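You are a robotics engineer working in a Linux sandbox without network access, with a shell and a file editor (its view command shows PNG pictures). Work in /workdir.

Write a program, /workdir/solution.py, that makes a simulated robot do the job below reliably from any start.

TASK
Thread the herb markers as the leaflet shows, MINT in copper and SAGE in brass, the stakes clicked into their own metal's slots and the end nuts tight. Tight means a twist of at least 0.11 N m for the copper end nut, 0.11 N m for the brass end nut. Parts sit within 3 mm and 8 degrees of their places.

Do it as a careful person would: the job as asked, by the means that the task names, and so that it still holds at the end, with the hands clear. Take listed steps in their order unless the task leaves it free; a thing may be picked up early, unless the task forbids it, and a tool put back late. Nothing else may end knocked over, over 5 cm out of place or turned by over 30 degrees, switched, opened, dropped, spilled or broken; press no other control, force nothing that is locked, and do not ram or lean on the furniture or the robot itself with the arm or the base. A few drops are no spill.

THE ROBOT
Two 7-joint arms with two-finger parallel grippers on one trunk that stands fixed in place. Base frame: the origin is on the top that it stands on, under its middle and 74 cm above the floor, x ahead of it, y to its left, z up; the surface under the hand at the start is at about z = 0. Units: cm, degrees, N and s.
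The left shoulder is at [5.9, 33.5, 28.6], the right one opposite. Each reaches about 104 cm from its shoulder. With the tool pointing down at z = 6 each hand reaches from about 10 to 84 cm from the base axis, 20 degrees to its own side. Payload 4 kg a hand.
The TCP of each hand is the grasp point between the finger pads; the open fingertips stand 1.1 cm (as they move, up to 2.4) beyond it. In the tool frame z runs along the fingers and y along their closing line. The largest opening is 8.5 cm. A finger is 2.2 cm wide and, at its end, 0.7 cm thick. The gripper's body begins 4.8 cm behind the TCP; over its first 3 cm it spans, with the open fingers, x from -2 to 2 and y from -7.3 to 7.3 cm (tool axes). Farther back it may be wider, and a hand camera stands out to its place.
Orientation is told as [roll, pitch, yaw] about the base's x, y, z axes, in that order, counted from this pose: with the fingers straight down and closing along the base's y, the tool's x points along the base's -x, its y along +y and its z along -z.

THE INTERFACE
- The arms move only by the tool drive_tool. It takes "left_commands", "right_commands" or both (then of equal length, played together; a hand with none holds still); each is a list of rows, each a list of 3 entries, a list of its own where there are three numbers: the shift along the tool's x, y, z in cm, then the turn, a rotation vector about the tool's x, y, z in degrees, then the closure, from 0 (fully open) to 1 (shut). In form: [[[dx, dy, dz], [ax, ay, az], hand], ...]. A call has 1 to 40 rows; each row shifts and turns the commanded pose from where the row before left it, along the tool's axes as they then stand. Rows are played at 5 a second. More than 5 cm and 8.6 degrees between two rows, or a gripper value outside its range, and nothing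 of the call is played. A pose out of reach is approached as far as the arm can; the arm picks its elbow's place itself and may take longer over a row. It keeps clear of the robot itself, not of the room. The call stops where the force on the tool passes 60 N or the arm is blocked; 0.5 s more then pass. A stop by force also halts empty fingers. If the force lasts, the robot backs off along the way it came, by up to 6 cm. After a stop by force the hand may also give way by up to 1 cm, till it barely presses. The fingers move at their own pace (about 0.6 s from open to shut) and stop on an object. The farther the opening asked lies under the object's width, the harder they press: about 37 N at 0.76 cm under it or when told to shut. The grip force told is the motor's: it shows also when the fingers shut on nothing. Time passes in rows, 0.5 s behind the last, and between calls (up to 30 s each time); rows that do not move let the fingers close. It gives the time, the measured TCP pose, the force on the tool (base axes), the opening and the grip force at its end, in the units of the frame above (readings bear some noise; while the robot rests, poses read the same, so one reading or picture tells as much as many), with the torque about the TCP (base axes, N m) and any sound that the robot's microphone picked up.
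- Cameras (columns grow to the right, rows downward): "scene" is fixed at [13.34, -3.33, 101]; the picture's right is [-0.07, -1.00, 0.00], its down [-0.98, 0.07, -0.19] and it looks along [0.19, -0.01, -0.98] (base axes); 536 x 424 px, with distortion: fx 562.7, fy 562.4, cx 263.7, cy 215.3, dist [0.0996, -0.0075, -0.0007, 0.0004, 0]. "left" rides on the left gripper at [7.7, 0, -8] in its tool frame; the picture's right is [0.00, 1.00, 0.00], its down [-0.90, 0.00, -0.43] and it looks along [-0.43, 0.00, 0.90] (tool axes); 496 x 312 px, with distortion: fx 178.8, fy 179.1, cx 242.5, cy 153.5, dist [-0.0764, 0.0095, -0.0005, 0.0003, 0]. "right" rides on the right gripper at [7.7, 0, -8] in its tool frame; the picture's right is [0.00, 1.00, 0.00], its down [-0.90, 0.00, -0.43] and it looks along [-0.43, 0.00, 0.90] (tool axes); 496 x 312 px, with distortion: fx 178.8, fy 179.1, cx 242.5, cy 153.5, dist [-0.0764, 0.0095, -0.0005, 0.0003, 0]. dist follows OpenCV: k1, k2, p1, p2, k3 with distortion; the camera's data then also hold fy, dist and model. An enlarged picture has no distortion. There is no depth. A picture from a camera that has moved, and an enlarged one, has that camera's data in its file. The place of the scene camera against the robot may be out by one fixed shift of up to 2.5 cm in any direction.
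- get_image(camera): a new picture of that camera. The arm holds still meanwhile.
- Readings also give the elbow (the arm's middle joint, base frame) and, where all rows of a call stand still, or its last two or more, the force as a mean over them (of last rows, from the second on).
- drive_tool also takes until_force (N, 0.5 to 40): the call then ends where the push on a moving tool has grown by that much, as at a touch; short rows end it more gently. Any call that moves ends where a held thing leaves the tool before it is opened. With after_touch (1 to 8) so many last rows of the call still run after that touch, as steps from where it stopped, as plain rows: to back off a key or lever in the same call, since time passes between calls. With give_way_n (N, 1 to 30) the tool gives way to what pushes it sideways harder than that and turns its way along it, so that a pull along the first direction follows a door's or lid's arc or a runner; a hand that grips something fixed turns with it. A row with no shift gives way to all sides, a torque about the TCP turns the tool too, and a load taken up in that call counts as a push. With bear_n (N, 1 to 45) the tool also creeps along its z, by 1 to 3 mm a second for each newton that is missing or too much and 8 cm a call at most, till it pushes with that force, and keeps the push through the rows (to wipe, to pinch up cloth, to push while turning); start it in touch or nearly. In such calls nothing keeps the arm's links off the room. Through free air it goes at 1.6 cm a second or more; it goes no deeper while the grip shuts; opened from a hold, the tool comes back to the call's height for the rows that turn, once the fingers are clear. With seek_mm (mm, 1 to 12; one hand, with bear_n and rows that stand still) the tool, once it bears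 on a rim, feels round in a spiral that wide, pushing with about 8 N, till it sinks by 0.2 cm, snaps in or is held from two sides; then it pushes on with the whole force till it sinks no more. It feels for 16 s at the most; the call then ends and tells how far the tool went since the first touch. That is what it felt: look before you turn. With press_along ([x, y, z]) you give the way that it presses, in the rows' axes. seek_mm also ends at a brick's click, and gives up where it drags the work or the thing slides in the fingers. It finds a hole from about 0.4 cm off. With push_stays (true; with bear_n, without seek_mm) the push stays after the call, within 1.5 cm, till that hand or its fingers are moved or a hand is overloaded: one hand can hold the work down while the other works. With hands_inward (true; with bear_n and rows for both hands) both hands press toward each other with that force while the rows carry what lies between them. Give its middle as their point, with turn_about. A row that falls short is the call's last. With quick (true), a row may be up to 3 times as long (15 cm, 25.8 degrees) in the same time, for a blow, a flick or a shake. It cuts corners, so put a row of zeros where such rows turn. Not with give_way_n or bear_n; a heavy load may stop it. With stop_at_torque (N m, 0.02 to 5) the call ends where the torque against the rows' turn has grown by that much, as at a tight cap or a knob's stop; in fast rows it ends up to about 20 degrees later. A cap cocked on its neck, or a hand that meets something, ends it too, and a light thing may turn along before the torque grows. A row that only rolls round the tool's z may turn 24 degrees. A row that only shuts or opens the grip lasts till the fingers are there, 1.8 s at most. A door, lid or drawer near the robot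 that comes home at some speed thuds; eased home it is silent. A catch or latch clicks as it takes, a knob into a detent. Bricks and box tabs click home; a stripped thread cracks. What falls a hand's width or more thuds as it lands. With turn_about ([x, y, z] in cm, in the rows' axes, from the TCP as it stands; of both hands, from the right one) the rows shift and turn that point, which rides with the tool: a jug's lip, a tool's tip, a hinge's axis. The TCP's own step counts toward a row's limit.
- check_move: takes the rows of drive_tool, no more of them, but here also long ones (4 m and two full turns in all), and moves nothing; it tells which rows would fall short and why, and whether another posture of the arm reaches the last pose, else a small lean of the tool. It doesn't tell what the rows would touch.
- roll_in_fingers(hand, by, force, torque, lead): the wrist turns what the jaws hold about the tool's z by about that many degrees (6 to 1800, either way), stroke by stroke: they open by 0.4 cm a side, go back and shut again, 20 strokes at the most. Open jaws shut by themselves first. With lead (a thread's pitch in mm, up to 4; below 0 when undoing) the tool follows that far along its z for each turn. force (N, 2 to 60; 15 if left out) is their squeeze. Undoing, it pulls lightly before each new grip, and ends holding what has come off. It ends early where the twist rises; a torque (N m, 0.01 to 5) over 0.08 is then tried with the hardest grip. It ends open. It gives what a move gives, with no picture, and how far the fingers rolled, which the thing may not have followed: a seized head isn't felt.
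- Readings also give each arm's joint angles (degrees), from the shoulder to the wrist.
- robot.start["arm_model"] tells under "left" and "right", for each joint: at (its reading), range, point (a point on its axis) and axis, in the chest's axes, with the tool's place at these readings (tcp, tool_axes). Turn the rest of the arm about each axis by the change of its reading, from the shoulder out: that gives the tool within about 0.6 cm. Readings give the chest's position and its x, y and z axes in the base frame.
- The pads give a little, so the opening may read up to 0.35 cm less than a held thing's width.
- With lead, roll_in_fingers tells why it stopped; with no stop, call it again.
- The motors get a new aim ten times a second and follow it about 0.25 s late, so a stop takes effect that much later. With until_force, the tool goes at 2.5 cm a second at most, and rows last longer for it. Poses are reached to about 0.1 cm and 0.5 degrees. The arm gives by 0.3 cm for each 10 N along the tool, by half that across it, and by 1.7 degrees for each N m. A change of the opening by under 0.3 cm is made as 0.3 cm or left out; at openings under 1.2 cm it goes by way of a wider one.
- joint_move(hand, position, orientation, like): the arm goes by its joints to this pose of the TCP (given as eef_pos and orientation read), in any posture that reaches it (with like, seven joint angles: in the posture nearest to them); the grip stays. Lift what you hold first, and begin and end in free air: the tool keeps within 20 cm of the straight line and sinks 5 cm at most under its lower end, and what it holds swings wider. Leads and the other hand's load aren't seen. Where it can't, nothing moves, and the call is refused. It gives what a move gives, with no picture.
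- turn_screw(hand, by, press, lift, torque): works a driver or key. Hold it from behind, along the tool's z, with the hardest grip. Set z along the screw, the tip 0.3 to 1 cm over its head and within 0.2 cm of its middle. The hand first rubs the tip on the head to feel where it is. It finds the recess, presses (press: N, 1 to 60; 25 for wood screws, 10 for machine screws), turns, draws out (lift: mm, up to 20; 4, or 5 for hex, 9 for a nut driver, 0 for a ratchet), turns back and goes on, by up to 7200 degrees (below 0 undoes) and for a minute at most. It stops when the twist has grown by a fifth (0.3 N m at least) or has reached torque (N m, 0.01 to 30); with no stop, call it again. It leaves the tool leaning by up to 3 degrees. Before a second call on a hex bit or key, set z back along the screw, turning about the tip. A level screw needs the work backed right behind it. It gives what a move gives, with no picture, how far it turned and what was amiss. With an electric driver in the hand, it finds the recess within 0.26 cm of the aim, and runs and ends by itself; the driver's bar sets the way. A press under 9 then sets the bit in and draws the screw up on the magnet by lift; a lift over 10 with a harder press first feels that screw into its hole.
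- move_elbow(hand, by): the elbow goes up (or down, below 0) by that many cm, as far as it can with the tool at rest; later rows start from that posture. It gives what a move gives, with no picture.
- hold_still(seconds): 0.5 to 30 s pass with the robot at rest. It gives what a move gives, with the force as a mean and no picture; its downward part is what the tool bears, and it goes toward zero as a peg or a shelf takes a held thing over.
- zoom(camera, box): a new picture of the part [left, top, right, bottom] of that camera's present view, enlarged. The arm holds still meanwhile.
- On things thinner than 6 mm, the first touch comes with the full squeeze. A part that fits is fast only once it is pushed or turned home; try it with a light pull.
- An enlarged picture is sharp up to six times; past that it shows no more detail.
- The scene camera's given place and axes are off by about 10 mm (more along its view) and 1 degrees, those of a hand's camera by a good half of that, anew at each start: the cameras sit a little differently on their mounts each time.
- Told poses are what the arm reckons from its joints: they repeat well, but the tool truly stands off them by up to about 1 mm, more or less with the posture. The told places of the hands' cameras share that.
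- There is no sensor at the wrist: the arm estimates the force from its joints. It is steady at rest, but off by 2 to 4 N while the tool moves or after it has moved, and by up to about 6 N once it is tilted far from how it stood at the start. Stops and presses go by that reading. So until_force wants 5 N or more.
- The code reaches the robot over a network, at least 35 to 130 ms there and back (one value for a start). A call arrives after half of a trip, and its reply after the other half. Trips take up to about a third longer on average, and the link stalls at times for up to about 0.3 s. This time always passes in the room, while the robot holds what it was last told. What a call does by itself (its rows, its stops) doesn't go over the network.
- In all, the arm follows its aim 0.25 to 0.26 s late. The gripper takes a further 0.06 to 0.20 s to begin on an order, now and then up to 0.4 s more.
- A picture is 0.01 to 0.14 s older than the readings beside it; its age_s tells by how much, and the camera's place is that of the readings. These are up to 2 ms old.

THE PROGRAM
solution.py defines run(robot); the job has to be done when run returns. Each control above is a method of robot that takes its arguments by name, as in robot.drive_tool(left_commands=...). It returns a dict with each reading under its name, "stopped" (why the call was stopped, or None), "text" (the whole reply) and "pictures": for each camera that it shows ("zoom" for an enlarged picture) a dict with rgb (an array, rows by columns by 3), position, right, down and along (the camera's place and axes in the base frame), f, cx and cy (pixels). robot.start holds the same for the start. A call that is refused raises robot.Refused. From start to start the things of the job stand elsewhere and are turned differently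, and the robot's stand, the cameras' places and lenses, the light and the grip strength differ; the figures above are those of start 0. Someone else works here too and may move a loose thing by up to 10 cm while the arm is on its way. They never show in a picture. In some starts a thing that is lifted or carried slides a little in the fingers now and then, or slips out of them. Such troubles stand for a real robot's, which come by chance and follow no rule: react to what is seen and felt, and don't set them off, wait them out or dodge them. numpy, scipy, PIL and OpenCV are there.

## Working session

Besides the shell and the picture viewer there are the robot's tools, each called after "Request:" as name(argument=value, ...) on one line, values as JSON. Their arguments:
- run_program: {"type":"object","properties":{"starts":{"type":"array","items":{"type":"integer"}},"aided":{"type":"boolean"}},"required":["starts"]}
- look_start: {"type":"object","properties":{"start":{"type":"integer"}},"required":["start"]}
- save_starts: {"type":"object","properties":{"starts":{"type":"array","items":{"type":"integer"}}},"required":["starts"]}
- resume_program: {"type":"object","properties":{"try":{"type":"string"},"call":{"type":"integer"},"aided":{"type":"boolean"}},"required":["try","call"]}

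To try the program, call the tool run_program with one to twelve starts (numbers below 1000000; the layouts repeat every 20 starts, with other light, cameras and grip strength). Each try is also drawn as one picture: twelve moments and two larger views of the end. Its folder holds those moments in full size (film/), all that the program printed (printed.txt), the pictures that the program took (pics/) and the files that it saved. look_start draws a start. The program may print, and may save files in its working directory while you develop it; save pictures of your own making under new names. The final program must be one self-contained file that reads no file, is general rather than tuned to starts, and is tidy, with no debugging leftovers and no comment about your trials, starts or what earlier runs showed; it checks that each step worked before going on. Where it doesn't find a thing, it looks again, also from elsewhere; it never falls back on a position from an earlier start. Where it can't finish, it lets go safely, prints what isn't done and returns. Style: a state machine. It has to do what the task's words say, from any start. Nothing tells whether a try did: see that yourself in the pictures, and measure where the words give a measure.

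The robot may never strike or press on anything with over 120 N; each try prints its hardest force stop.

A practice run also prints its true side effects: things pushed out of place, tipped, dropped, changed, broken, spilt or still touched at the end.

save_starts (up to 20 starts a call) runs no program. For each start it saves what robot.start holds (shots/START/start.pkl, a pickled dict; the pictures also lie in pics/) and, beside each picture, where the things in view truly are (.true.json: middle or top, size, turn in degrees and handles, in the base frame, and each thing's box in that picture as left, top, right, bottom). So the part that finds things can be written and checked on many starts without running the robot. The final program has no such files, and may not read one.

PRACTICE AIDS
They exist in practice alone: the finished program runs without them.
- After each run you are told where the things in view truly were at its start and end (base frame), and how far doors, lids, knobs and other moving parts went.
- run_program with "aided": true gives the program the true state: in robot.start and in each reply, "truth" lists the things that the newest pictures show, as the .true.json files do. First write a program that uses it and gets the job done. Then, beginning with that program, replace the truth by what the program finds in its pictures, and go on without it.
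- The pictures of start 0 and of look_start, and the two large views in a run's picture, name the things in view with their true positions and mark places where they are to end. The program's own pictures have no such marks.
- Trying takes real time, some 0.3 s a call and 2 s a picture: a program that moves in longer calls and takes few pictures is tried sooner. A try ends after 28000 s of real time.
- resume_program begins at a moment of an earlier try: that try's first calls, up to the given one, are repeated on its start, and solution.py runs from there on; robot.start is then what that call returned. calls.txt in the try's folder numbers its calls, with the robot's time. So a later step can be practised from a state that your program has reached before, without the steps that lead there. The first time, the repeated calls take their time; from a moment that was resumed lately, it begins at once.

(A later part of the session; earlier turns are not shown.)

```bash
cd /workdir; grep -n -A32 "PLANT" runs/051_start18/trace.txt | cut -c1-230; for s in 19 12 5 10 3; do echo "--- $s"; awk '/PLANT/{p=1} /== START_NUT/{p=0} p' runs/051_start$s/trace.txt | grep "PLANT\|^==\|plan_grasp\|SETBACK\|cpu\|recognise" | cut -c1-210; done
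```

```text
444:  PLANT brass end nut at [ 58.1  -17.87   0.  ]
445-  #272 t=515 joint_move right  -> [ 57.81 -26.26   7.91] z[ 0.02  0.57 -0.82] yaw 88 gap 1.58 F[-1.1  2.7  1.4] 
446-  #273 t=516 drive_tool right  -> [ 57.96 -21.74   4.97] z[ 0.02  0.57 -0.82] yaw 88 gap 1.58 F[-1.2 -1.2  0.6] 
447-  #274 t=518 drive_tool right {'until_force': 6.0} -> [ 58.02 -21.16   2.96] z[ 0.02  0.57 -0.82] yaw 88 gap 1.58 F[-2.   1.   2.6] 
448-  #275 t=519 drive_tool right  -> [ 58.01 -21.16   2.96] z[ 0.02  0.57 -0.82] yaw 88 gap 2.81 F[-2.   1.   2.8] 
449-  #276 t=520 drive_tool right  -> [ 57.95 -23.25   6.94] z[ 0.02  0.57 -0.82] yaw 88 gap 2.81 F[-2.1  0.8 -0.6] 
450-  #277 t=521 drive_tool right  -> [ 57.77 -25.78   5.92] z[ 0.02  0.57 -0.82] yaw 88 gap 2.81 F[0.6 1.  0.3] 
451-  #278 t=522 drive_tool right  -> [ 57.79 -25.73   5.92] z[ 0.02  0.57 -0.82] yaw 88 gap 0.63 F[0.1 0.5 0.6] 
452-  #279 t=523 drive_tool right  -> [ 57.76 -25.68   2.86] z[ 0.02  0.57 -0.82] yaw 88 gap 0.63 F[ 0.1  0.6 -1.3] 
453-  #280 t=527 drive_tool right {'until_force': 6.0} -> [ 58.03 -21.28   3.02] z[ 0.02  0.57 -0.82] yaw 88 gap 0.63 F[-2.8 -0.9  1.1] 
454-  #281 t=528 drive_tool right  -> [ 57.84 -23.23   3.15] z[ 0.02  0.57 -0.82] yaw 88 gap 0.63 F[ 0.4  1.4 -0.2] 
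455-  #282 t=529 drive_tool right  -> [ 57.82 -26.3    8.98] z[ 0.02  0.57 -0.82] yaw 88 gap 0.63 F[-0.6  2.  -0.5] 
456-== SEARCH after #282 t=529 : brass end nut on the brass stake
457-  #283 t=535 joint_move right  -> [ 38.4  -24.44  10.56] z[-0. -0. -1.] yaw -105 gap 0.63 F[-1.9 -1.2  1. ] 
458-  #284 t=542 joint_move right  -> [ 49.8  -18.83  35.65] z[-0.19 -0.   -0.98] yaw 0 gap 0.63 F[-0.2 -0.4 -1.8] 
459-  #285 zoom right
460-    take_in: stakes {'copper': array([ 31.77, -13.42,   2.82])} spots (42,26 I ) (41,52 S ) (39,53 N ) (37,26 O ) (37,21 R ) (32,19 T ) (32,32 N ) (24,22 M ) (20,11 O ) (32,-28 co) (23,-27 gl) (37,5 co) (36,3 co) (58,-19 br) (
461-  cpu 4.6
462-== FIND_PART after #285 t=542 : brass end nut on the brass stake
463-  #286 t=550 joint_move right  -> [ 39.91 -39.99  31.99] z[ 0.  0. -1.] yaw -60 gap 0.63 F[-0.1  0.5  0. ] 
464-  #287 t=554 joint_move left  -> [44.37 18.26 14.33] z[-0. -0. -1.] yaw -135 gap 3.04 F[-0.9 -0.7 -1. ] 
465-  #288 zoom left
466-  #289 t=556 drive_tool left  -> [34.41 28.12 14.29] z[ 0. -0. -1.] yaw -135 gap 3.04 F[-1.4  0.1 -1.7] 
467-  #290 zoom left
468-    recognise: [41.94 25.72  1.7 ] floors [0.0, 0.8] -> I bead [42.11 25.8   0.92] z[0. 0. 1.] head 20.0 level True [truth yellow letter bead err [0.01 0.   0.02] yaw 19.0]
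469-== FIND_PART after #290 t=556 : brass end nut on the brass stake
470-  #291 t=561 joint_move left  -> [39.99 39.98 31.99] z[ 0. -0. -1.] yaw -150 gap 3.04 F[-0.6 -0.7 -1.6] 
471-  #292 t=568 joint_move right  -> [ 56.36 -30.81   9.98] z[ 0.35  0.35 -0.87] yaw -135 gap 0.63 F[ 1.8 -0.9  2.2] 
472-  #293 zoom right
473-  #294 t=570 drive_tool right  -> [ 46.52 -20.98  10.05] z[ 0.36  0.35 -0.87] yaw -135 gap 0.63 F[-0.6  0.4  0.8] 
474-  #295 zoom right
475-    recognise: [ 58.08 -19.27   0.9 ] floors [0.0] -> brass end nut [ 58.42 -18.59   0.89] z[-0. -0.  1.] head 0.0 level True [truth brass end nut err [ 0.12 -0.09 -0.01] yaw -165.0]
476-== FIND_PART after #295 t=570 : brass end nut on the brass stake
--- 19
  PLANT copper end nut at [ 51.32 -23.38   0.  ]
== SEARCH after #333 t=617 : copper end nut on the copper stake
  cpu 5.1
== FIND_PART after #336 t=622 : copper end nut on the copper stake
    recognise: [ 51.27 -24.78   0.9 ] floors [0.0] -> None [truth copper end nut err [ 0.07 -0.68 -0.  ] yaw 59.0]
== FIND_PART after #340 t=635 : copper end nut on the copper stake
== SEARCH after #340 t=635 : copper end nut on the copper stake
  cpu 4.5
== FIND_PART after #342 t=641 : copper end nut on the copper stake
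    recognise: [ 25.83 -12.17   8.3 ] floors [7.4] -> None [truth round glass bead err [ 1.93  0.33 -0.9 ] yaw 135.0]
== FIND_PART after #346 t=653 : copper end nut on the copper stake
    recognise: [38.25 13.48  0.9 ] floors [0.0] -> A bead [38.27 12.98  0.94] z[ 0.97 -0.26  0.  ] head 74.9 level True [truth orange letter bead err [ 0.07 -0.02  0.04] yaw 152.0]
== FIND_PART after #351 t=662 : copper end nut on the copper stake
    recognise: [ 51.27 -24.78   0.9 ] floors [0.0] -> None [truth copper end nut err [ 0.07 -0.68 -0.  ] yaw 59.0]
== FIND_PART after #356 t=673 : copper end nut on the copper stake
    recognise: [37.02 35.77  0.9 ] floors [0.0] -> None [truth purple cloth err [-4.78 -2.53 -0.7 ] yaw None]
  cpu 3.1
== FIND_PART after #361 t=690 : copper end nut on the copper stake
== SEARCH after #361 t=690 : copper end nut on the copper stake
  cpu 3.8
== FIND_PART after #364 t=702 : copper end nut on the copper stake
    recognise: [ 51.14 -24.77   0.9 ] floors [0.0] -> None [truth copper end nut err [-0.06 -0.67 -0.  ] yaw 59.0]
== FIND_PART after #369 t=716 : copper end nut on the copper stake
    recognise: [ 51.14 -24.77   0.9 ] floors [0.0] -> copper end nut [ 51.3  -24.26   0.9 ] z[-0. -0.  1.] head -0.0 level True [truth copper end nut err [ 0.1  -0.16 -0.  ] yaw 59.0]
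== FIND_PART after #373 t=728 : copper end nut on the copper stake
== PICK_PART after #373 t=728 : copper end nut on the copper stake
    plan_grasp: right cost 17.5 tool z[-0.    0.42 -0.91] y[-1. -0. -0.] opening 3.3 held [-0.4   0.    2.41] z[-0.42  0.   -0.91]
    plan_grasp: left None
  cpu 41.6
== SET_DOWN after #382 t=784 : copper end nut on the copper stake
== FIND_PART after #388 t=790 : copper end nut on the copper stake
    recognise: [ 48.   -29.97   0.97] floors [0.0] -> copper end nut [ 47.98 -29.87   0.85] z[ 0. -0.  1.] head -0.0 level True [truth copper end nut err [-0.02  0.03 -0.05] yaw 59.0]
  cpu 3.3
== FIND_PART after #392 t=796 : copper end nut on the copper stake
== PICK_PART after #392 t=796 : copper end nut on the copper stake
    plan_grasp: right cost 0.4 tool z[ 0.  0. -1.] y[-0.86 -0.5  -0.  ] opening 3.3 held [0.   0.   1.81] z[ 0. -0. -1.]
  cpu 4.1
== THREAD after #401 t=813 : copper end nut on the copper stake
  cpu 5.0
--- 12
  PLANT brass end nut at [56.27 -7.    0.  ]
== SEARCH after #406 t=642 : brass end nut on the brass stake
  cpu 4.9
== FIND_PART after #410 t=657 : brass end nut on the brass stake
    recognise: [42.36 19.7   1.7 ] floors [0.0, 0.8] -> I bead [42.22 20.22  0.83] z[0. 0. 1.] head 24.6 level True [truth yellow letter bead err [ 0.02  0.02 -0.07] yaw -156.0]
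== FIND_PART after #416 t=674 : brass end nut on the brass stake
    recognise: [56.26 -8.56  0.9 ] floors [0.0] -> brass end nut [56.27 -7.84  0.93] z[-0. -0.  1.] head -0.0 level True [truth brass end nut err [-0.03 -0.04  0.03] yaw 122.0]
== FIND_PART after #421 t=687 : brass end nut on the brass stake
== PICK_PART after #421 t=687 : brass end nut on the brass stake
    plan_grasp: right cost 18.6 tool z[-0.    0.42 -0.91] y[-1. -0. -0.] opening 3.3 held [-0.7   0.    2.41] z[-0.42  0.   -0.91]
    plan_grasp: left cost 30.9 tool z[ 0.11  0.41 -0.91] y[-0.97  0.26 -0.  ] opening 3.3 held [-0.7   0.    2.41] z[-0.42  0.   -0.91]
  cpu 48.0
== SET_DOWN after #432 t=753 : brass end nut on the brass stake
== FIND_PART after #438 t=760 : brass end nut on the brass stake
    recognise: [ 47.97 -13.95   0.94] floors [0.0] -> brass end nut [ 48.01 -14.07   0.84] z[0. 0. 1.] head 0.0 level True [truth brass end nut err [ 0.01  0.03 -0.06] yaw 120.0]
  cpu 3.0
== FIND_PART after #442 t=767 : brass end nut on the brass stake
== PICK_PART after #442 t=767 : brass end nut on the brass stake
    plan_grasp: right cost 0.2 tool z[-0. -0. -1.] y[-0.87 -0.5   0.  ] opening 3.3 held [0.   0.   1.81] z[-0.  0. -1.]
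== THREAD after #451 t=781 : brass end nut on the brass stake
  cpu 4.5
--- 5
  PLANT copper end nut at [ 49.22 -19.75   0.  ]
== SEARCH after #409 t=763 : copper end nut on the copper stake
  cpu 6.5
== FIND_PART after #412 t=769 : copper end nut on the copper stake
    recognise: [ 49.31 -21.15   0.9 ] floors [0.0] -> None [truth copper end nut err [ 0.21 -0.75 -0.  ] yaw -55.0]
  cpu 3.5
== FIND_PART after #417 t=784 : copper end nut on the copper stake
    recognise: [20.7  23.82  1.7 ] floors [0.8] -> A bead [20.92 23.71  1.66] z[0. 0. 1.] head 35.0 level True [truth orange letter bead err [ 0.02  0.01 -0.04] yaw 125.0]
== FIND_PART after #422 t=797 : copper end nut on the copper stake
    recognise: [36.71 45.46  0.9 ] floors [0.0] -> None [truth purple cloth err [-5.09 -2.84 -0.7 ] yaw None]
  cpu 3.5
== FIND_PART after #426 t=804 : copper end nut on the copper stake
== SEARCH after #426 t=804 : copper end nut on the copper stake
  cpu 5.1
== FIND_PART after #429 t=813 : copper end nut on the copper stake
    recognise: [ 49.31 -21.15   0.9 ] floors [0.0] -> copper end nut [ 49.12 -20.49   0.9 ] z[0. 0. 1.] head -0.0 level True [truth copper end nut err [ 0.02 -0.09  0.  ] yaw -55.0]
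== FIND_PART after #433 t=825 : copper end nut on the copper stake
== PICK_PART after #433 t=825 : copper end nut on the copper stake
    plan_grasp: right cost 17.4 tool z[ 0.    0.42 -0.91] y[-1.  0.  0.] opening 3.3 held [-0.4   0.    2.41] z[-0.42  0.   -0.91]
    plan_grasp: left None
  cpu 62.3
== SET_DOWN after #442 t=897 : copper end nut on the copper stake
== FIND_PART after #448 t=904 : copper end nut on the copper stake
    recognise: [ 48.01 -25.99   0.92] floors [0.0] -> copper end nut [ 48.06 -26.03   0.88] z[-0. -0.  1.] head -0.0 level True [truth copper end nut err [ 0.06 -0.13 -0.02] yaw -56.0]
  cpu 3.3
== FIND_PART after #452 t=910 : copper end nut on the copper stake
== PICK_PART after #452 t=910 : copper end nut on the copper stake
    plan_grasp: right cost 0.5 tool z[ 0.  0. -1.] y[-0.87 -0.5  -0.  ] opening 3.3 held [-0.4   0.    1.81] z[ 0. -0. -1.]
  cpu 5.0
== THREAD after #461 t=929 : copper end nut on the copper stake
  cpu 8.8
--- 10
  PLANT brass end nut at [ 55.09 -15.6    0.  ]
== SEARCH after #287 t=550 : brass end nut on the brass stake
  cpu 4.3
== FIND_PART after #290 t=562 : brass end nut on the brass stake
    recognise: [ 55.05 -17.01   0.9 ] floors [0.0] -> brass end nut [ 55.02 -16.45   0.91] z[-0. -0.  1.] head -0.0 level True [truth brass end nut err [ 0.02 -0.05  0.01] yaw 138.0]
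== FIND_PART after #295 t=578 : brass end nut on the brass stake
== PICK_PART after #295 t=578 : brass end nut on the brass stake
    plan_grasp: right cost 17.8 tool z[-0.    0.42 -0.91] y[-1. -0. -0.] opening 3.3 held [-0.4   0.    2.41] z[-0.42  0.   -0.91]
    plan_grasp: left None
  cpu 47.9
== SET_DOWN after #305 t=644 : brass end nut on the brass stake
== FIND_PART after #311 t=651 : brass end nut on the brass stake
    recognise: [ 48.05 -30.     0.96] floors [0.0] -> brass end nut [ 48.06 -30.05   0.94] z[-0.  0.  1.] head 0.0 level True [truth brass end nut err [-0.04  0.05  0.04] yaw 138.0]
== FIND_PART after #315 t=657 : brass end nut on the brass stake
== PICK_PART after #315 t=657 : brass end nut on the brass stake
    plan_grasp: right cost 0.0 tool z[-0. -0. -1.] y[-0. -1.  0.] opening 3.3 held [0.   0.   1.81] z[-0.  0. -1.]
== THREAD after #323 t=668 : brass end nut on the brass stake
--- 3
  PLANT copper end nut at [ 54.  -20.5   0. ]
== SEARCH after #348 t=598 : copper end nut on the copper stake
  cpu 4.2
== FIND_PART after #351 t=611 : copper end nut on the copper stake
    recognise: [ 53.68 -21.91   0.9 ] floors [0.0] -> None [truth copper end nut err [-0.32 -0.71 -0.  ] yaw 131.0]
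== FIND_PART after #355 t=624 : copper end nut on the copper stake
    recognise: [42.31 45.76  0.9 ] floors [0.0] -> None [truth purple cloth err [-4.39 -2.64 -0.7 ] yaw None]
  cpu 3.1
== FIND_PART after #360 t=635 : copper end nut on the copper stake
    recognise: [38.68 47.73  0.9 ] floors [0.0] -> None [truth purple cloth err [-8.02 -0.67 -0.7 ] yaw None]
  cpu 3.2
== FIND_PART after #364 t=642 : copper end nut on the copper stake
== SEARCH after #364 t=642 : copper end nut on the copper stake
  cpu 4.1
== FIND_PART after #367 t=657 : copper end nut on the copper stake
    recognise: [ 24.26 -13.88   1.7 ] floors [0.0, 0.8] -> brass end nut [ 24.27 -13.56   0.93] z[ 0. -0.  1.] head -0.0 level True [truth brass end nut err [-0.03  0.04  0.03] yaw -146.0]
  cpu 5.5
== FIND_PART after #372 t=670 : copper end nut on the copper stake
    recognise: [25.3  35.98  1.7 ] floors [0.0, 0.8] -> A bead [25.22 36.1   0.83] z[0.43 0.9  0.  ] head 0.0 level True [truth orange letter bead err [-0.08 -0.   -0.07] yaw 155.0]
== FIND_PART after #377 t=684 : copper end nut on the copper stake
== SEARCH after #377 t=684 : copper end nut on the copper stake
  cpu 5.0
== FIND_PART after #380 t=691 : copper end nut on the copper stake
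    recognise: [26.74 -4.77  8.3 ] floors [7.4] -> None [truth round glass bead err [-0.86 -1.47 -0.9 ] yaw 95.0]
  cpu 3.0
== FIND_PART after #384 t=707 : copper end nut on the copper stake
    recognise: [37.48 20.82  1.7 ] floors [0.8] -> O bead [37.35 20.92  1.68] z[0. 0. 1.] head 3.5 level True [truth white letter bead err [-0.05  0.02 -0.02] yaw -87.0]
== FIND_PART after #389 t=717 : copper end nut on the copper stake
    recognise: [ 53.68 -21.91   0.9 ] floors [0.0] -> copper end nut [ 53.99 -21.17   0.86] z[-0.  0.  1.] head 0.0 level True [truth copper end nut err [-0.01  0.03 -0.04] yaw 131.0]
== FIND_PART after #394 t=729 : copper end nut on the copper stake
== PICK_PART after #394 t=729 : copper end nut on the copper stake
    plan_grasp: right cost 16.8 tool z[ 0.    0.34 -0.94] y[-1.  0. -0.] opening 3.3 held [-0.7   0.    2.41] z[-0.34  0.   -0.94]
    plan_grasp: left None
  cpu 52.6
== SET_DOWN after #403 t=797 : copper end nut on the copper stake
== FIND_PART after #409 t=804 : copper end nut on the copper stake
    recognise: [ 47.97 -25.94   0.93] floors [0.0] -> copper end nut [ 47.96 -25.96   0.86] z[-0. -0.  1.] head -0.0 level True [truth copper end nut err [-0.04  0.04 -0.04] yaw 161.0]
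  cpu 3.0
== FIND_PART after #413 t=809 : copper end nut on the copper stake
== PICK_PART after #413 t=809 : copper end nut on the copper stake
    plan_grasp: right cost 0.1 tool z[-0.  0. -1.] y[ 0. -1. -0.] opening 3.3 held [0.   0.   1.81] z[-0.  0. -1.]
== THREAD after #422 t=822 : copper end nut on the copper stake
```

```bash
cd /workdir; diff /tmp/dev_H/m_job.py dev/m_job.py | head -150; sed -n 1,320p dev/f_rig.py
```

```text
5a6
> Twist = collections.namedtuple("Twist", "kind frame angle")
17c18,19
< MOST_SETBACKS = 12
---
> IN_LINE, SQUARE_ENOUGH, ASKEW = 3.0, 4.0, 8.0
> MOST_SETBACKS, MOST_TWISTS = 12, 6
41,42c43,44
<         self.ways_out = {}
<         self.last_seen = self.on_rod = None
---
>         self.ways_out, self.askew = {}, {}
>         self.last_seen = self.on_rod = self.twist = None
44c46
<         self.setbacks = self.searches = self.misses = self.checks = self.turned = 0
---
>         self.setbacks = self.searches = self.misses = self.checks = self.turned = self.twists = 0
57a60,61
>         for kind in itertools.chain(*self.askew.values()):
>             print(f"Not done: {kind.name} square to the jig")
72c76,80
<     def head_start(self):
---
>     def lowest_on_stake(self):
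>         """How far down over a stake the TCP can go before the palm meets the rod or the nut on it."""
>         return JIG_TOP + ROD_TIP + 1.5 * (self.step.kind.shape is NUT) + PALM + 0.35
> 
>     def head_start(self, layer):
74c82
<         return DRAG_PER_LAYER * len(self.bench.stacks[self.step.metal]) if self.step.kind.letter else 0
---
>         return 0 if self.turned else DRAG_PER_LAYER * layer
210a219,223
>     def look_at_stack(self, points, spare):
>         view, stack = self.rig.look(self.hand, points, spare), self.rig.things.get(self.step.metal, [])
>         view.screens = [screen for screen in view.screens if screen not in stack]
>         return view
> 
280c293
<         self.setbacks = self.searches = self.misses = self.turned = 0
---
>         self.setbacks = self.searches = self.misses = self.turned = self.twists = 0
502c515,516
<             part = bench.seat(metal) @ pose(turn(Z, yaw + self.head_start), Z * (bottom + kind.half))
---
>             spin = turn(Z, yaw + self.head_start(len(bench.stacks[metal])))
>             part = bench.seat(metal) @ pose(spin, Z * (bottom + kind.half))
583,590c597,621
<     def twist_to_square(self):
<         return wrap(heading(self.bench.jig[:3, 0]) + self.head_start - heading(self.on_rod[:3, 0]), 90)
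< 
<     def dragged_askew(self, nut, view):
<         """Finds the cube under the nut; tells whether it has come out of square."""
<         cube = self.bench.stacks[self.step.metal][-1]
<         self.on_rod = on_axis(cube, shifted(nut, -(self.step.kind.half + cube.half) * Z), view)
<         return self.on_rod is not None and abs(self.twist_to_square()) > 4.5
---
>     def look_at_cubes(self):
>         """The twist to square for each cube that shows on the stake, from the bottom up."""
>         metal, twists = self.step.metal, []
>         kinds, seat = self.bench.stacks[metal] + [self.step.kind], self.bench.seat(metal)
>         halves = np.array([kind.half for kind in kinds])
>         middles = np.outer(COLLAR + 2 * np.cumsum(halves) - halves, Z)
>         view = self.look_at_stack(carry(seat, middles[1:5]), 2.0)
>         for layer, kind in enumerate(kinds[1:5], 1):
>             place = seat @ pose(turn(Z, self.head_start(layer)), middles[layer])
>             spin = spin_on_rod(kind.letter, place, view)
>             if spin is not None:
>                 twists.append(Twist(kind, place @ pose(turn(Z, spin)), -spin))
>         self.askew[metal] = [twist.kind for twist in twists if abs(twist.angle) > ASKEW]
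>         return twists
> 
>     def needs_squaring(self):
>         """Picks the cube to turn next, if any. Before one can be taken, those above it have to be in line with it."""
>         fingertips = self.lowest_on_stake - fingertip(1.8)
>         cubes = [cube for cube in self.look_at_cubes() if cube.frame[2, 3] + 0.5 > fingertips]
>         cubes = list(itertools.dropwhile(lambda cube: abs(cube.angle) < SQUARE_ENOUGH, cubes))
>         steps = [upper._replace(angle=wrap(heading(lower.frame[:3, 0]) - heading(upper.frame[:3, 0]), 90))
>                  for lower, upper in zip(cubes, cubes[1:])]
>         twists = cubes[:1] + [step for step in steps if abs(step.angle) > IN_LINE]
>         self.twist = twists[-1] if twists and self.twists < MOST_TWISTS else None
>         return self.twist is not None
593,597c624,628
<         """Turns the top cube square to the jig."""
<         rig, hand, cube, twist = self.rig, self.hand, self.on_rod, self.twist_to_square()
<         self.misses += 1
<         height = max(cube[2, 3] + fingertip(1.8) - 0.5, JIG_TOP + ROD_TIP + PALM + 0.35)
<         self.come_round(heading(cube[:3, 0]) + np.arange(0, 360, 90), height, [twist])
---
>         """Turns a cube with those above it; unless the nut bears on them, they are lifted off those below."""
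>         rig, hand, (_, cube, angle) = self.rig, self.hand, self.twist
>         self.twists, self.tight = self.twists + 1, False
>         height = max(cube[2, 3] + fingertip(1.8) - 0.5, self.lowest_on_stake)
>         self.come_round(heading(cube[:3, 0]) + np.arange(0, 360, 90), height, [angle])
599c630,633
<         rig.go(hand, rig.aims[hand] @ pose(turn(Z, -twist)))
---
>         taken, turned = rig.aims[hand], rig.aims[hand] @ pose(turn(Z, -angle))
>         lifted = [] if self.turned else [shifted(tool, 0.2 * Z) for tool in (taken, turned)]
>         for goal in lifted + [turned]:
>             rig.go(hand, goal)
616,618c650
<         view = rig.look(hand, place[:3, 3], 2.5)
<         view.screens = [screen for screen in view.screens if screen not in rig.things.get(metal, [])]
<         self.on_rod = on_axis(kind, place, view)
---
>         self.on_rod = on_axis(kind, place, self.look_at_stack(place[:3, 3], 2.5))
620c652
<             return State.TIGHTEN
---
>             return State.SQUARE if self.needs_squaring() else State.TIGHTEN
631,634c663
<         if kind and kind.letter and abs(self.twist_to_square()) > 3 and self.misses < 4:
<             return State.SQUARE
<         if self.tight and self.dragged_askew(place, view) and self.misses < 4:
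<             self.tight = False
---
>         if kind and kind is not GLASS_BEAD and self.needs_squaring():


# ---------------------------------------------------------------- moving and looking

class Setback(Exception):
    """A step did not work; it may be tried again."""


class Refusal(Setback):
    """The robot would not carry out a call."""


class OutOfReach(Setback):
    """An arm has no pose for what it is to do."""


SWIVELS = np.arange(-50.0, 81.0, 10.0)
NO_LOAD = np.zeros((0, 4))


class Rig:
    """The robot with its last readings, the poses it was told to hold and the things around it."""

    def __init__(self, robot):
        self.robot, self.state = robot, robot.start
        chest = pose(np.array(self.state["chest axes"]).T, self.state["chest position"])
        self.arms = {h: Arm(self.state["arm_model"][h], chest) for h in HANDS}
        self.eyes = {h: Eye(inverse(self.tool(h)) @ camera_pose(self.state["pictures"][h])) for h in HANDS}
        self.aims = {h: self.tool(h) for h in HANDS}
        self.closures = dict.fromkeys(HANDS, 0.0)
        self.loads = dict.fromkeys(HANDS, NO_LOAD)
        self.met = {h: [] for h in HANDS}
        self.trails = {h: collections.deque(maxlen=12) for h in HANDS}
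        self.things, self.screens, self.sounds = {}, [], ""
        self.lenses = {h: self.view(h, self.state["pictures"][h]) for h in HANDS}

    def call(self, name, **arguments):
        try:
            self.state = {**self.state, **getattr(self.robot, name)(**arguments)}
        except self.robot.Refused as refusal:
            raise Refusal(f"{name} was refused: {refusal}") from refusal
        self.sounds += "".join(line for line in self.state["text"].splitlines() if line.startswith("heard"))
        return self.state

    def check_for_drop(self):
        if "left the tool" in str(self.state["stopped"]):
            raise Setback("it has slipped out of the fingers")

    def tool(self, hand):
        turned = Rotation.from_euler("xyz", self.state[f"{hand}_orientation"], degrees=True)
        return pose(turned.as_matrix() @ DOWN, self.state[f"{hand}_eef_pos"])

    def joints(self, hand):
        return np.array(self.state[f"{hand}_joint angles"], float)

    def gap(self, hand):
        return float(self.state[f"{hand}_finger_gap"])

    def force(self, hand):
        return np.array(self.state[f"{hand}_wrist_force"], float)

    # --- what is in the way

    def robot_blocks(self, hand, with_load=False):
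        """The trunk, both arms' feet and the other arm."""
        other = OTHER[hand]
        arm, tool = self.arms[other], self.tool(other)
        elbow, wrist, _ = (a[0] for a in arm.forward(self.joints(other)))
        feet = [Block.capsule(a.shoulder * (1, 1, 0), a.shoulder, 5.5) for a in self.arms.values()]
        limbs = [Block.capsule(arm.shoulder, elbow, 6), Block.capsule(elbow, wrist, 6)]
        gripper = [block.moved(tool) for block in hand_blocks(self.gap(other))]
        return TRUNK + feet + limbs + gripper + self.load_blocks(other) * with_load

    def load_blocks(self, hand):
        return [Block(self.tool(hand) @ pose(place=ball[:3]), (0, 0, 0), ball[3]) for ball in self.loads[hand]]

    def blocks(self, but=()):
        return [block for name, blocks in self.things.items() if name not in but for block in blocks]

    def hand_room(self, hand, tools, gap=None, but=(), load=None):
        """The least clearance of the hand and its load at each of the tool poses."""
        balls = hand_balls(self.gap(hand) if gap is None else gap)
        balls = place_balls(tools, np.vstack([balls, self.loads[hand] if load is None else load]))
        return np.minimum(clearance(balls, self.blocks(but)), clearance(balls, self.robot_blocks(hand, True)) - 0.3)

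    def arm_room(self, hand, joints):
        return clearance(arm_balls(self.arms[hand], joints), self.blocks() + self.robot_blocks(hand))

    def line_room(self, hand, start, goal):
        """The least clearance of the hand on a straight move without a turn."""
        return self.hand_room(hand, np.linspace(start, goal, 9)).min()

    def posture(self, hand, tools):
        """The best joint angles for the first of the poses that serve for all of them, and their cost."""
        arm = self.arms[hand]
        options = np.stack([arm.postures(tool, SWIVELS) for tool in tools])
        slack = arm.slack(options).min(axis=0)
        room = self.arm_room(hand, options.reshape(-1, 7)).reshape(len(tools), -1).min(axis=0)
        jumps = np.abs(options - options[0]).max(axis=(0, 2))
        lift, twist = options[..., 1].min(axis=0), options[..., 5].min(axis=0)
        fit = (slack >= (10, 6, 10, 2.5, 10, 5, 10)).all(axis=1) & (room > 1) & (jumps < 100) & (twist > 12)
        fit &= carry(tools[0], -arm.links[2] * Z)[0] > -3
        cost = (np.maximum(1 - slack / (30, 20, 30, 10, 30, 20, 40), 0) ** 2).sum(axis=1) * 3
        cost += ((SWIVELS - 25) / 50) ** 2 + np.maximum(1 - room / 6, 0)
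        cost += np.maximum(1 - lift / 15, 0) + np.maximum(1 - twist / 35, 0)
        cost += np.abs(options[0] - self.joints(hand)).max(axis=1) / 300
        cost += sum(3 * (np.abs(options - joints)[..., :6].max(axis=2).min(axis=0) < 20) for joints in self.met[hand])
        best = int(np.argmin(np.where(fit, cost, np.inf)))
        return (options[0, best], float(cost[best])) if fit[best] else (None, np.inf)

    def reaches(self, hand, tools):
        return self.posture(hand, tools)[0] is not None

    # --- moves

    def settle(self, hand, aim):
        """Notes the commanded pose: the aim, unless the move was stopped or has ended elsewhere."""
        tool = self.tool(hand)
        near = np.linalg.norm(tool[:3, 3] - aim[:3, 3]) < 0.4 and turn_between(tool, aim) < 2
        self.aims[hand] = aim if near and not self.state["stopped"] else tool

    def corrected(self, hand, goal):
        """The aim that brings the tool to a goal close by, if it stays as far off its aim as it is now."""
        return self.aims[hand] @ inverse(self.tool(hand)) @ goal

    def drive(self, hand, rows, **options):
        self.call("drive_tool", **{f"{hand}_commands": rows}, **options)

    def rest_rows(self, hand, count):
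        return [[[0.0] * 3, [0.0] * 3, self.closures[hand]]] * count

    def glide(self, hand, goal, step=2.5, **options):
        """A straight move; tells whether it got there."""
        start = self.aims[hand]
        shift = goal[:3, 3] - start[:3, 3]
        twist = Rotation.from_matrix(start[:3, :3].T @ goal[:3, :3]).as_rotvec()
        count = int(np.clip(np.ceil(max(np.linalg.norm(shift) / step, np.degrees(np.linalg.norm(twist)) / 6)), 1, 40))
        axes = start[:3, :3] @ Rotation.from_rotvec(np.outer(np.arange(count) / count, twist)).as_matrix()
        self.drive(hand, [[(shift @ a / count).tolist(), np.degrees(twist / count).tolist(), self.closures[hand]]
                          for a in axes], **options)
        self.settle(hand, goal)
        tool = self.tool(hand)
        return not self.state["stopped"] and np.linalg.norm(tool[:3, 3] - goal[:3, 3]) < 0.4

    def go(self, hand, goal, step=2.5):
        """A straight move through free air; if the arm meets something, it goes back and shuns that posture."""
        start = self.aims[hand]
        if not self.glide(hand, goal, step) and (self.state["stopped"] or not self.glide(hand, goal, step)):
            self.check_for_drop()
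            reason = self.state["stopped"] or "out of reach"
            self.met[hand].append(self.joints(hand))
            self.glide(hand, start, step)
            raise Setback(f"the {hand} hand did not get to its goal: {reason}")

    def grip(self, hand, gap):
        self.closures[hand] = float(np.clip(1 - gap / OPEN, 0, 1))
        self.drive(hand, self.rest_rows(hand, 1))
        return self.gap(hand)

    def room(self, hand, joints):
        """The least clearance of the arm, its hand and its load, and the TCP's place, for rows of joint angles."""
        tools = self.arms[hand].forward(joints)[2]
        return np.minimum(self.hand_room(hand, tools), self.arm_room(hand, joints)), tools[:, :3, 3]

    def path_is_free(self, hand, start, end, margin):
        """Whether the joints can turn evenly from one posture to another; near a tight end less room will do."""
        room, places = self.room(hand, np.linspace(start, end, 8 + int(np.abs(end - start).max() / 2)))
        ramps = [room[k] - 0.3 + np.linalg.norm(places - places[k], axis=1) * margin / 8 for k in (0, -1)]
        return bool((room >= np.minimum(np.minimum(*ramps), margin)).all())

    def waypoints(self, hand, start, end):
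        """Free postures for a way: above it, high on the arm's own side, strewn round these, or lately passed."""
        arm = self.arms[hand]
        frames = arm.forward(np.linspace(start, end, 5))[2]
        level = frames[::4, 2, 3].max()
        tools = [shifted(frame, Z * (level + rise - frame[2, 3])) for rise in (1, 4, 8) for frame in frames]
        tools += [shifted(frame, Z * max(height - frame[2, 3], 3)) for height in (22, 30, 38) for frame in frames[::2]]
        tools += [pose(downward(yaw), (32, 17 * arm.side, 34)) for yaw in (0, 90, -90, 180)]
        stops = [stop for stop, _ in (self.posture(hand, [tool]) for tool in tools) if stop is not None]
        seeds = np.array([start, end] * 3 + stops)
        strewn = np.random.default_rng(0).normal(seeds, np.linspace(4, 30, 9)[:, None, None])
        stops = np.vstack([*stops, *strewn, *self.trails[hand]])
        room, places = self.room(hand, stops)
        handy = (arm.slack(stops).min(axis=1) > 2.5) & (stops[:, 1::2].min(axis=1) > 6)
        return stops[handy & (room > 2.8) & (np.abs(places - (30, 0, 25)) < (25, 48, 25)).all(axis=1)]

    def shortest_way(self, hand, stops, lengths, margin):
        """The stops between the first and the last, or None. A leg is only tested once the shortest way needs it."""
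        last, free = len(stops) - 1, set()
        for _ in range(400):
            before, way = dijkstra(lengths, indices=0, return_predecessors=True)[1], [last]
            while way[0] > 0:
                way.insert(0, before[way[0]])
            if way[0] < 0:
                break
            untested = set(zip(way, way[1:])) - free
            if not untested:
                return stops[way[1:-1]]
            leg = min(untested, key=lambda leg: (leg[0] != 0, leg[1] != last))
            if self.path_is_free(hand, stops[leg[0]], stops[leg[1]], margin):
                free.add(leg)
            else:
                lengths[leg] = lengths[leg[::-1]] = np.inf
        return None

    def route(self, hand, start, end):
        """The postures to pass through between two others. A load is kept on a short and low way if there is one."""
        if self.path_is_free(hand, start, end, 2.5):
            return []
        stops = np.vstack([start, self.waypoints(hand, start, end), end])
        places = self.arms[hand].forward(stops)[2][:, :3, 3]
        turns, spans = np.abs(stops[:, None] - stops).max(axis=-1), np.linalg.norm(places[:, None] - places, axis=-1)
        for margin, degrees_a_cm in [(2.5, 8)] * bool(len(self.loads[hand])) + [(2.5, 0), (1.2, 0)]:
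            way = self.shortest_way(hand, stops, 25 + turns + degrees_a_cm * spans, margin)
            if way is not None:
                return way
        self.met[hand].append(end)
        raise OutOfReach(f"there is no free way for the {hand} arm")

    def joint_move(self, hand, goal, posture):
        """Gives the reason if the move was stopped."""
        angles = Rotation.from_matrix(goal[:3, :3] @ DOWN).as_euler("xyz", degrees=True)
        self.call("joint_move", hand=hand, position=goal[:3, 3].tolist(), orientation=angles.tolist(),
                  like=posture.tolist())
        self.settle(hand, goal)
        return self.state["stopped"]

    def turn_joints(self, hand, start, end, goal=None):
        """Turns the joints evenly, in stages so short that the robot has no cause to choose another way."""
        tools = self.arms[hand].forward(np.linspace(start, end, 21))[2]
        goal, places = tools[-1] if goal is None else goal, tools[:, :3, 3]
        stray = np.linalg.norm(places - np.linspace(places[0], places[-1], 21), axis=1).max()
        if stray < 14 and min(places[0, 2], places[-1, 2]) - places[:, 2].min() < 3.5:
            try:
                reason = self.joint_move(hand, goal, end)
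            except Refusal:
                if np.abs(end - start).max() < 15:
                    raise
            else:
                if not reason:
                    return
                self.check_for_drop()
                self.met[hand] += [self.joints(hand), end]
                self.joint_move(hand, tools[0], start)
                raise Setback(f"the {hand} arm did not get to its goal: {reason}")
        self.turn_joints(hand, start, (start + end) / 2)
        self.turn_joints(hand, (start + end) / 2, end, goal)

    def travel(self, hand, goal, posture=None):
        """Takes the tool to a pose, round whatever is in the way."""
        posture = self.posture(hand, [goal])[0] if posture is None else posture
        if posture is None:
            raise OutOfReach(f"the {hand} arm cannot reach its goal")
        stops = self.route(hand, self.joints(hand), posture)
        self.trails[hand].extend([self.joints(hand), *stops])
        for stop in stops:
            self.turn_joints(hand, self.joints(hand), stop)
        self.turn_joints(hand, self.joints(hand), posture, goal)

    def park(self, hand):
        """Takes a hand to its own side, out of the other's way."""
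        place = (40, 40 * self.arms[hand].side, 32)
        if np.linalg.norm(self.tool(hand)[:3, 3] - place) > 3:
            goals = [pose(downward(yaw), place) for yaw in range(0, 360, 30)]
            self.travel(hand, min(goals, key=lambda goal: self.posture(hand, [goal])[1]))

    def choose(self, hand, options):
        """Of options (a cost, tool poses, notes), the cheapest within reach: its poses, a posture and its notes."""
        best = (np.inf, None)
        for cost, tools, *notes in sorted(options, key=lambda option: option[0]):
            if cost >= best[0]:
                break
            posture, strain = self.posture(hand, tools)
            best = min(best, (cost + strain, tools, posture, *notes), key=lambda row: row[0])
        if best[1] is None:
            raise OutOfReach(f"the {hand} arm finds no pose for its next move")
        return best[1:]

    # --- pictures

    def view(self, hand, picture):
        tool = self.tool(hand)
        fingers = [screen.moved(tool) for screen in hand_screens(self.gap(hand))]
        return View(picture, self.eyes[hand], tool, fingers + self.robot_blocks(hand) + self.screens)

    def look_round(self, hand):
        return self.view(hand, self.call("get_image", camera=hand)["pictures"][hand])

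    def look(self, hand, points, spare=0.0):
        """An enlarged picture that takes in the points with so many cm to spare."""
        lens, points = self.lenses[hand], np.atleast_2d(points)
        local = carry(inverse(self.tool(hand) @ lens.eye.mount @ lens.eye.error), points)
        at = np.clip(lens.pixels(local), 0, lens.size)
        extent = np.ptp(at, axis=0) + 2 * spare * lens.focal[0] / max(np.linalg.norm(local, axis=1).min(), 1.0)
        size = lens.size * np.clip((extent / lens.size).max(), 1 / 6, 1)
        corner = np.clip((at.min(axis=0) + at.max(axis=0) - size) / 2, 0, lens.size - size)
        box = [int(round(v)) for v in (*corner, *(corner + size))]
        return self.view(hand, self.call("zoom", camera=hand, box=box)["pictures"]["zoom"])

    @staticmethod
    def viewpoint(target, distance, yaw, lean=0.0, aside=0.0):
        """The tool pose from which the camera sees a target clear of the fingers."""
        rotation = downward(yaw, lean)
        return pose(rotation, np.asarray(target) - rotation @ (CAMERA + distance * unit((-0.2, 0, 1)) + aside * Y))

    def take_vantage(self, hand, target, distance, lean=0.0, asides=(0,), shunned=()):
        """Goes where the camera sees a target, unlike the shunned poses; gives the poses that are so far aside."""
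        self.park(OTHER[hand])
        options, around = [], target + 1.2 * grid((-1, 1), (-1, 1), (0, 0.7))
        screens = self.screens + self.robot_blocks(hand)
        for yaw, more, farther in itertools.product(range(0, 360, 45), (0, 15, -15, 30, -30), (0, 6)):
            tools = [self.viewpoint(target, distance + farther, yaw, lean + more, aside) for aside in asides]
            if self.line_room(hand, tools[0], tools[-1]) > 2:
                hidden = np.mean([np.any([screen.hides(carry(tool, CAMERA), around) for screen in screens], axis=0)
                                  for tool in tools])
                repeats = sum(turn_between(tools[0], tool) < 60 for tool in shunned)
                options.append((abs(more) / 30 + farther / 4 + 6 * hidden + 2 * repeats, tools))
        tools, posture = self.choose(hand, options)
        self.travel(hand, tools[0], posture)
        return tools
```

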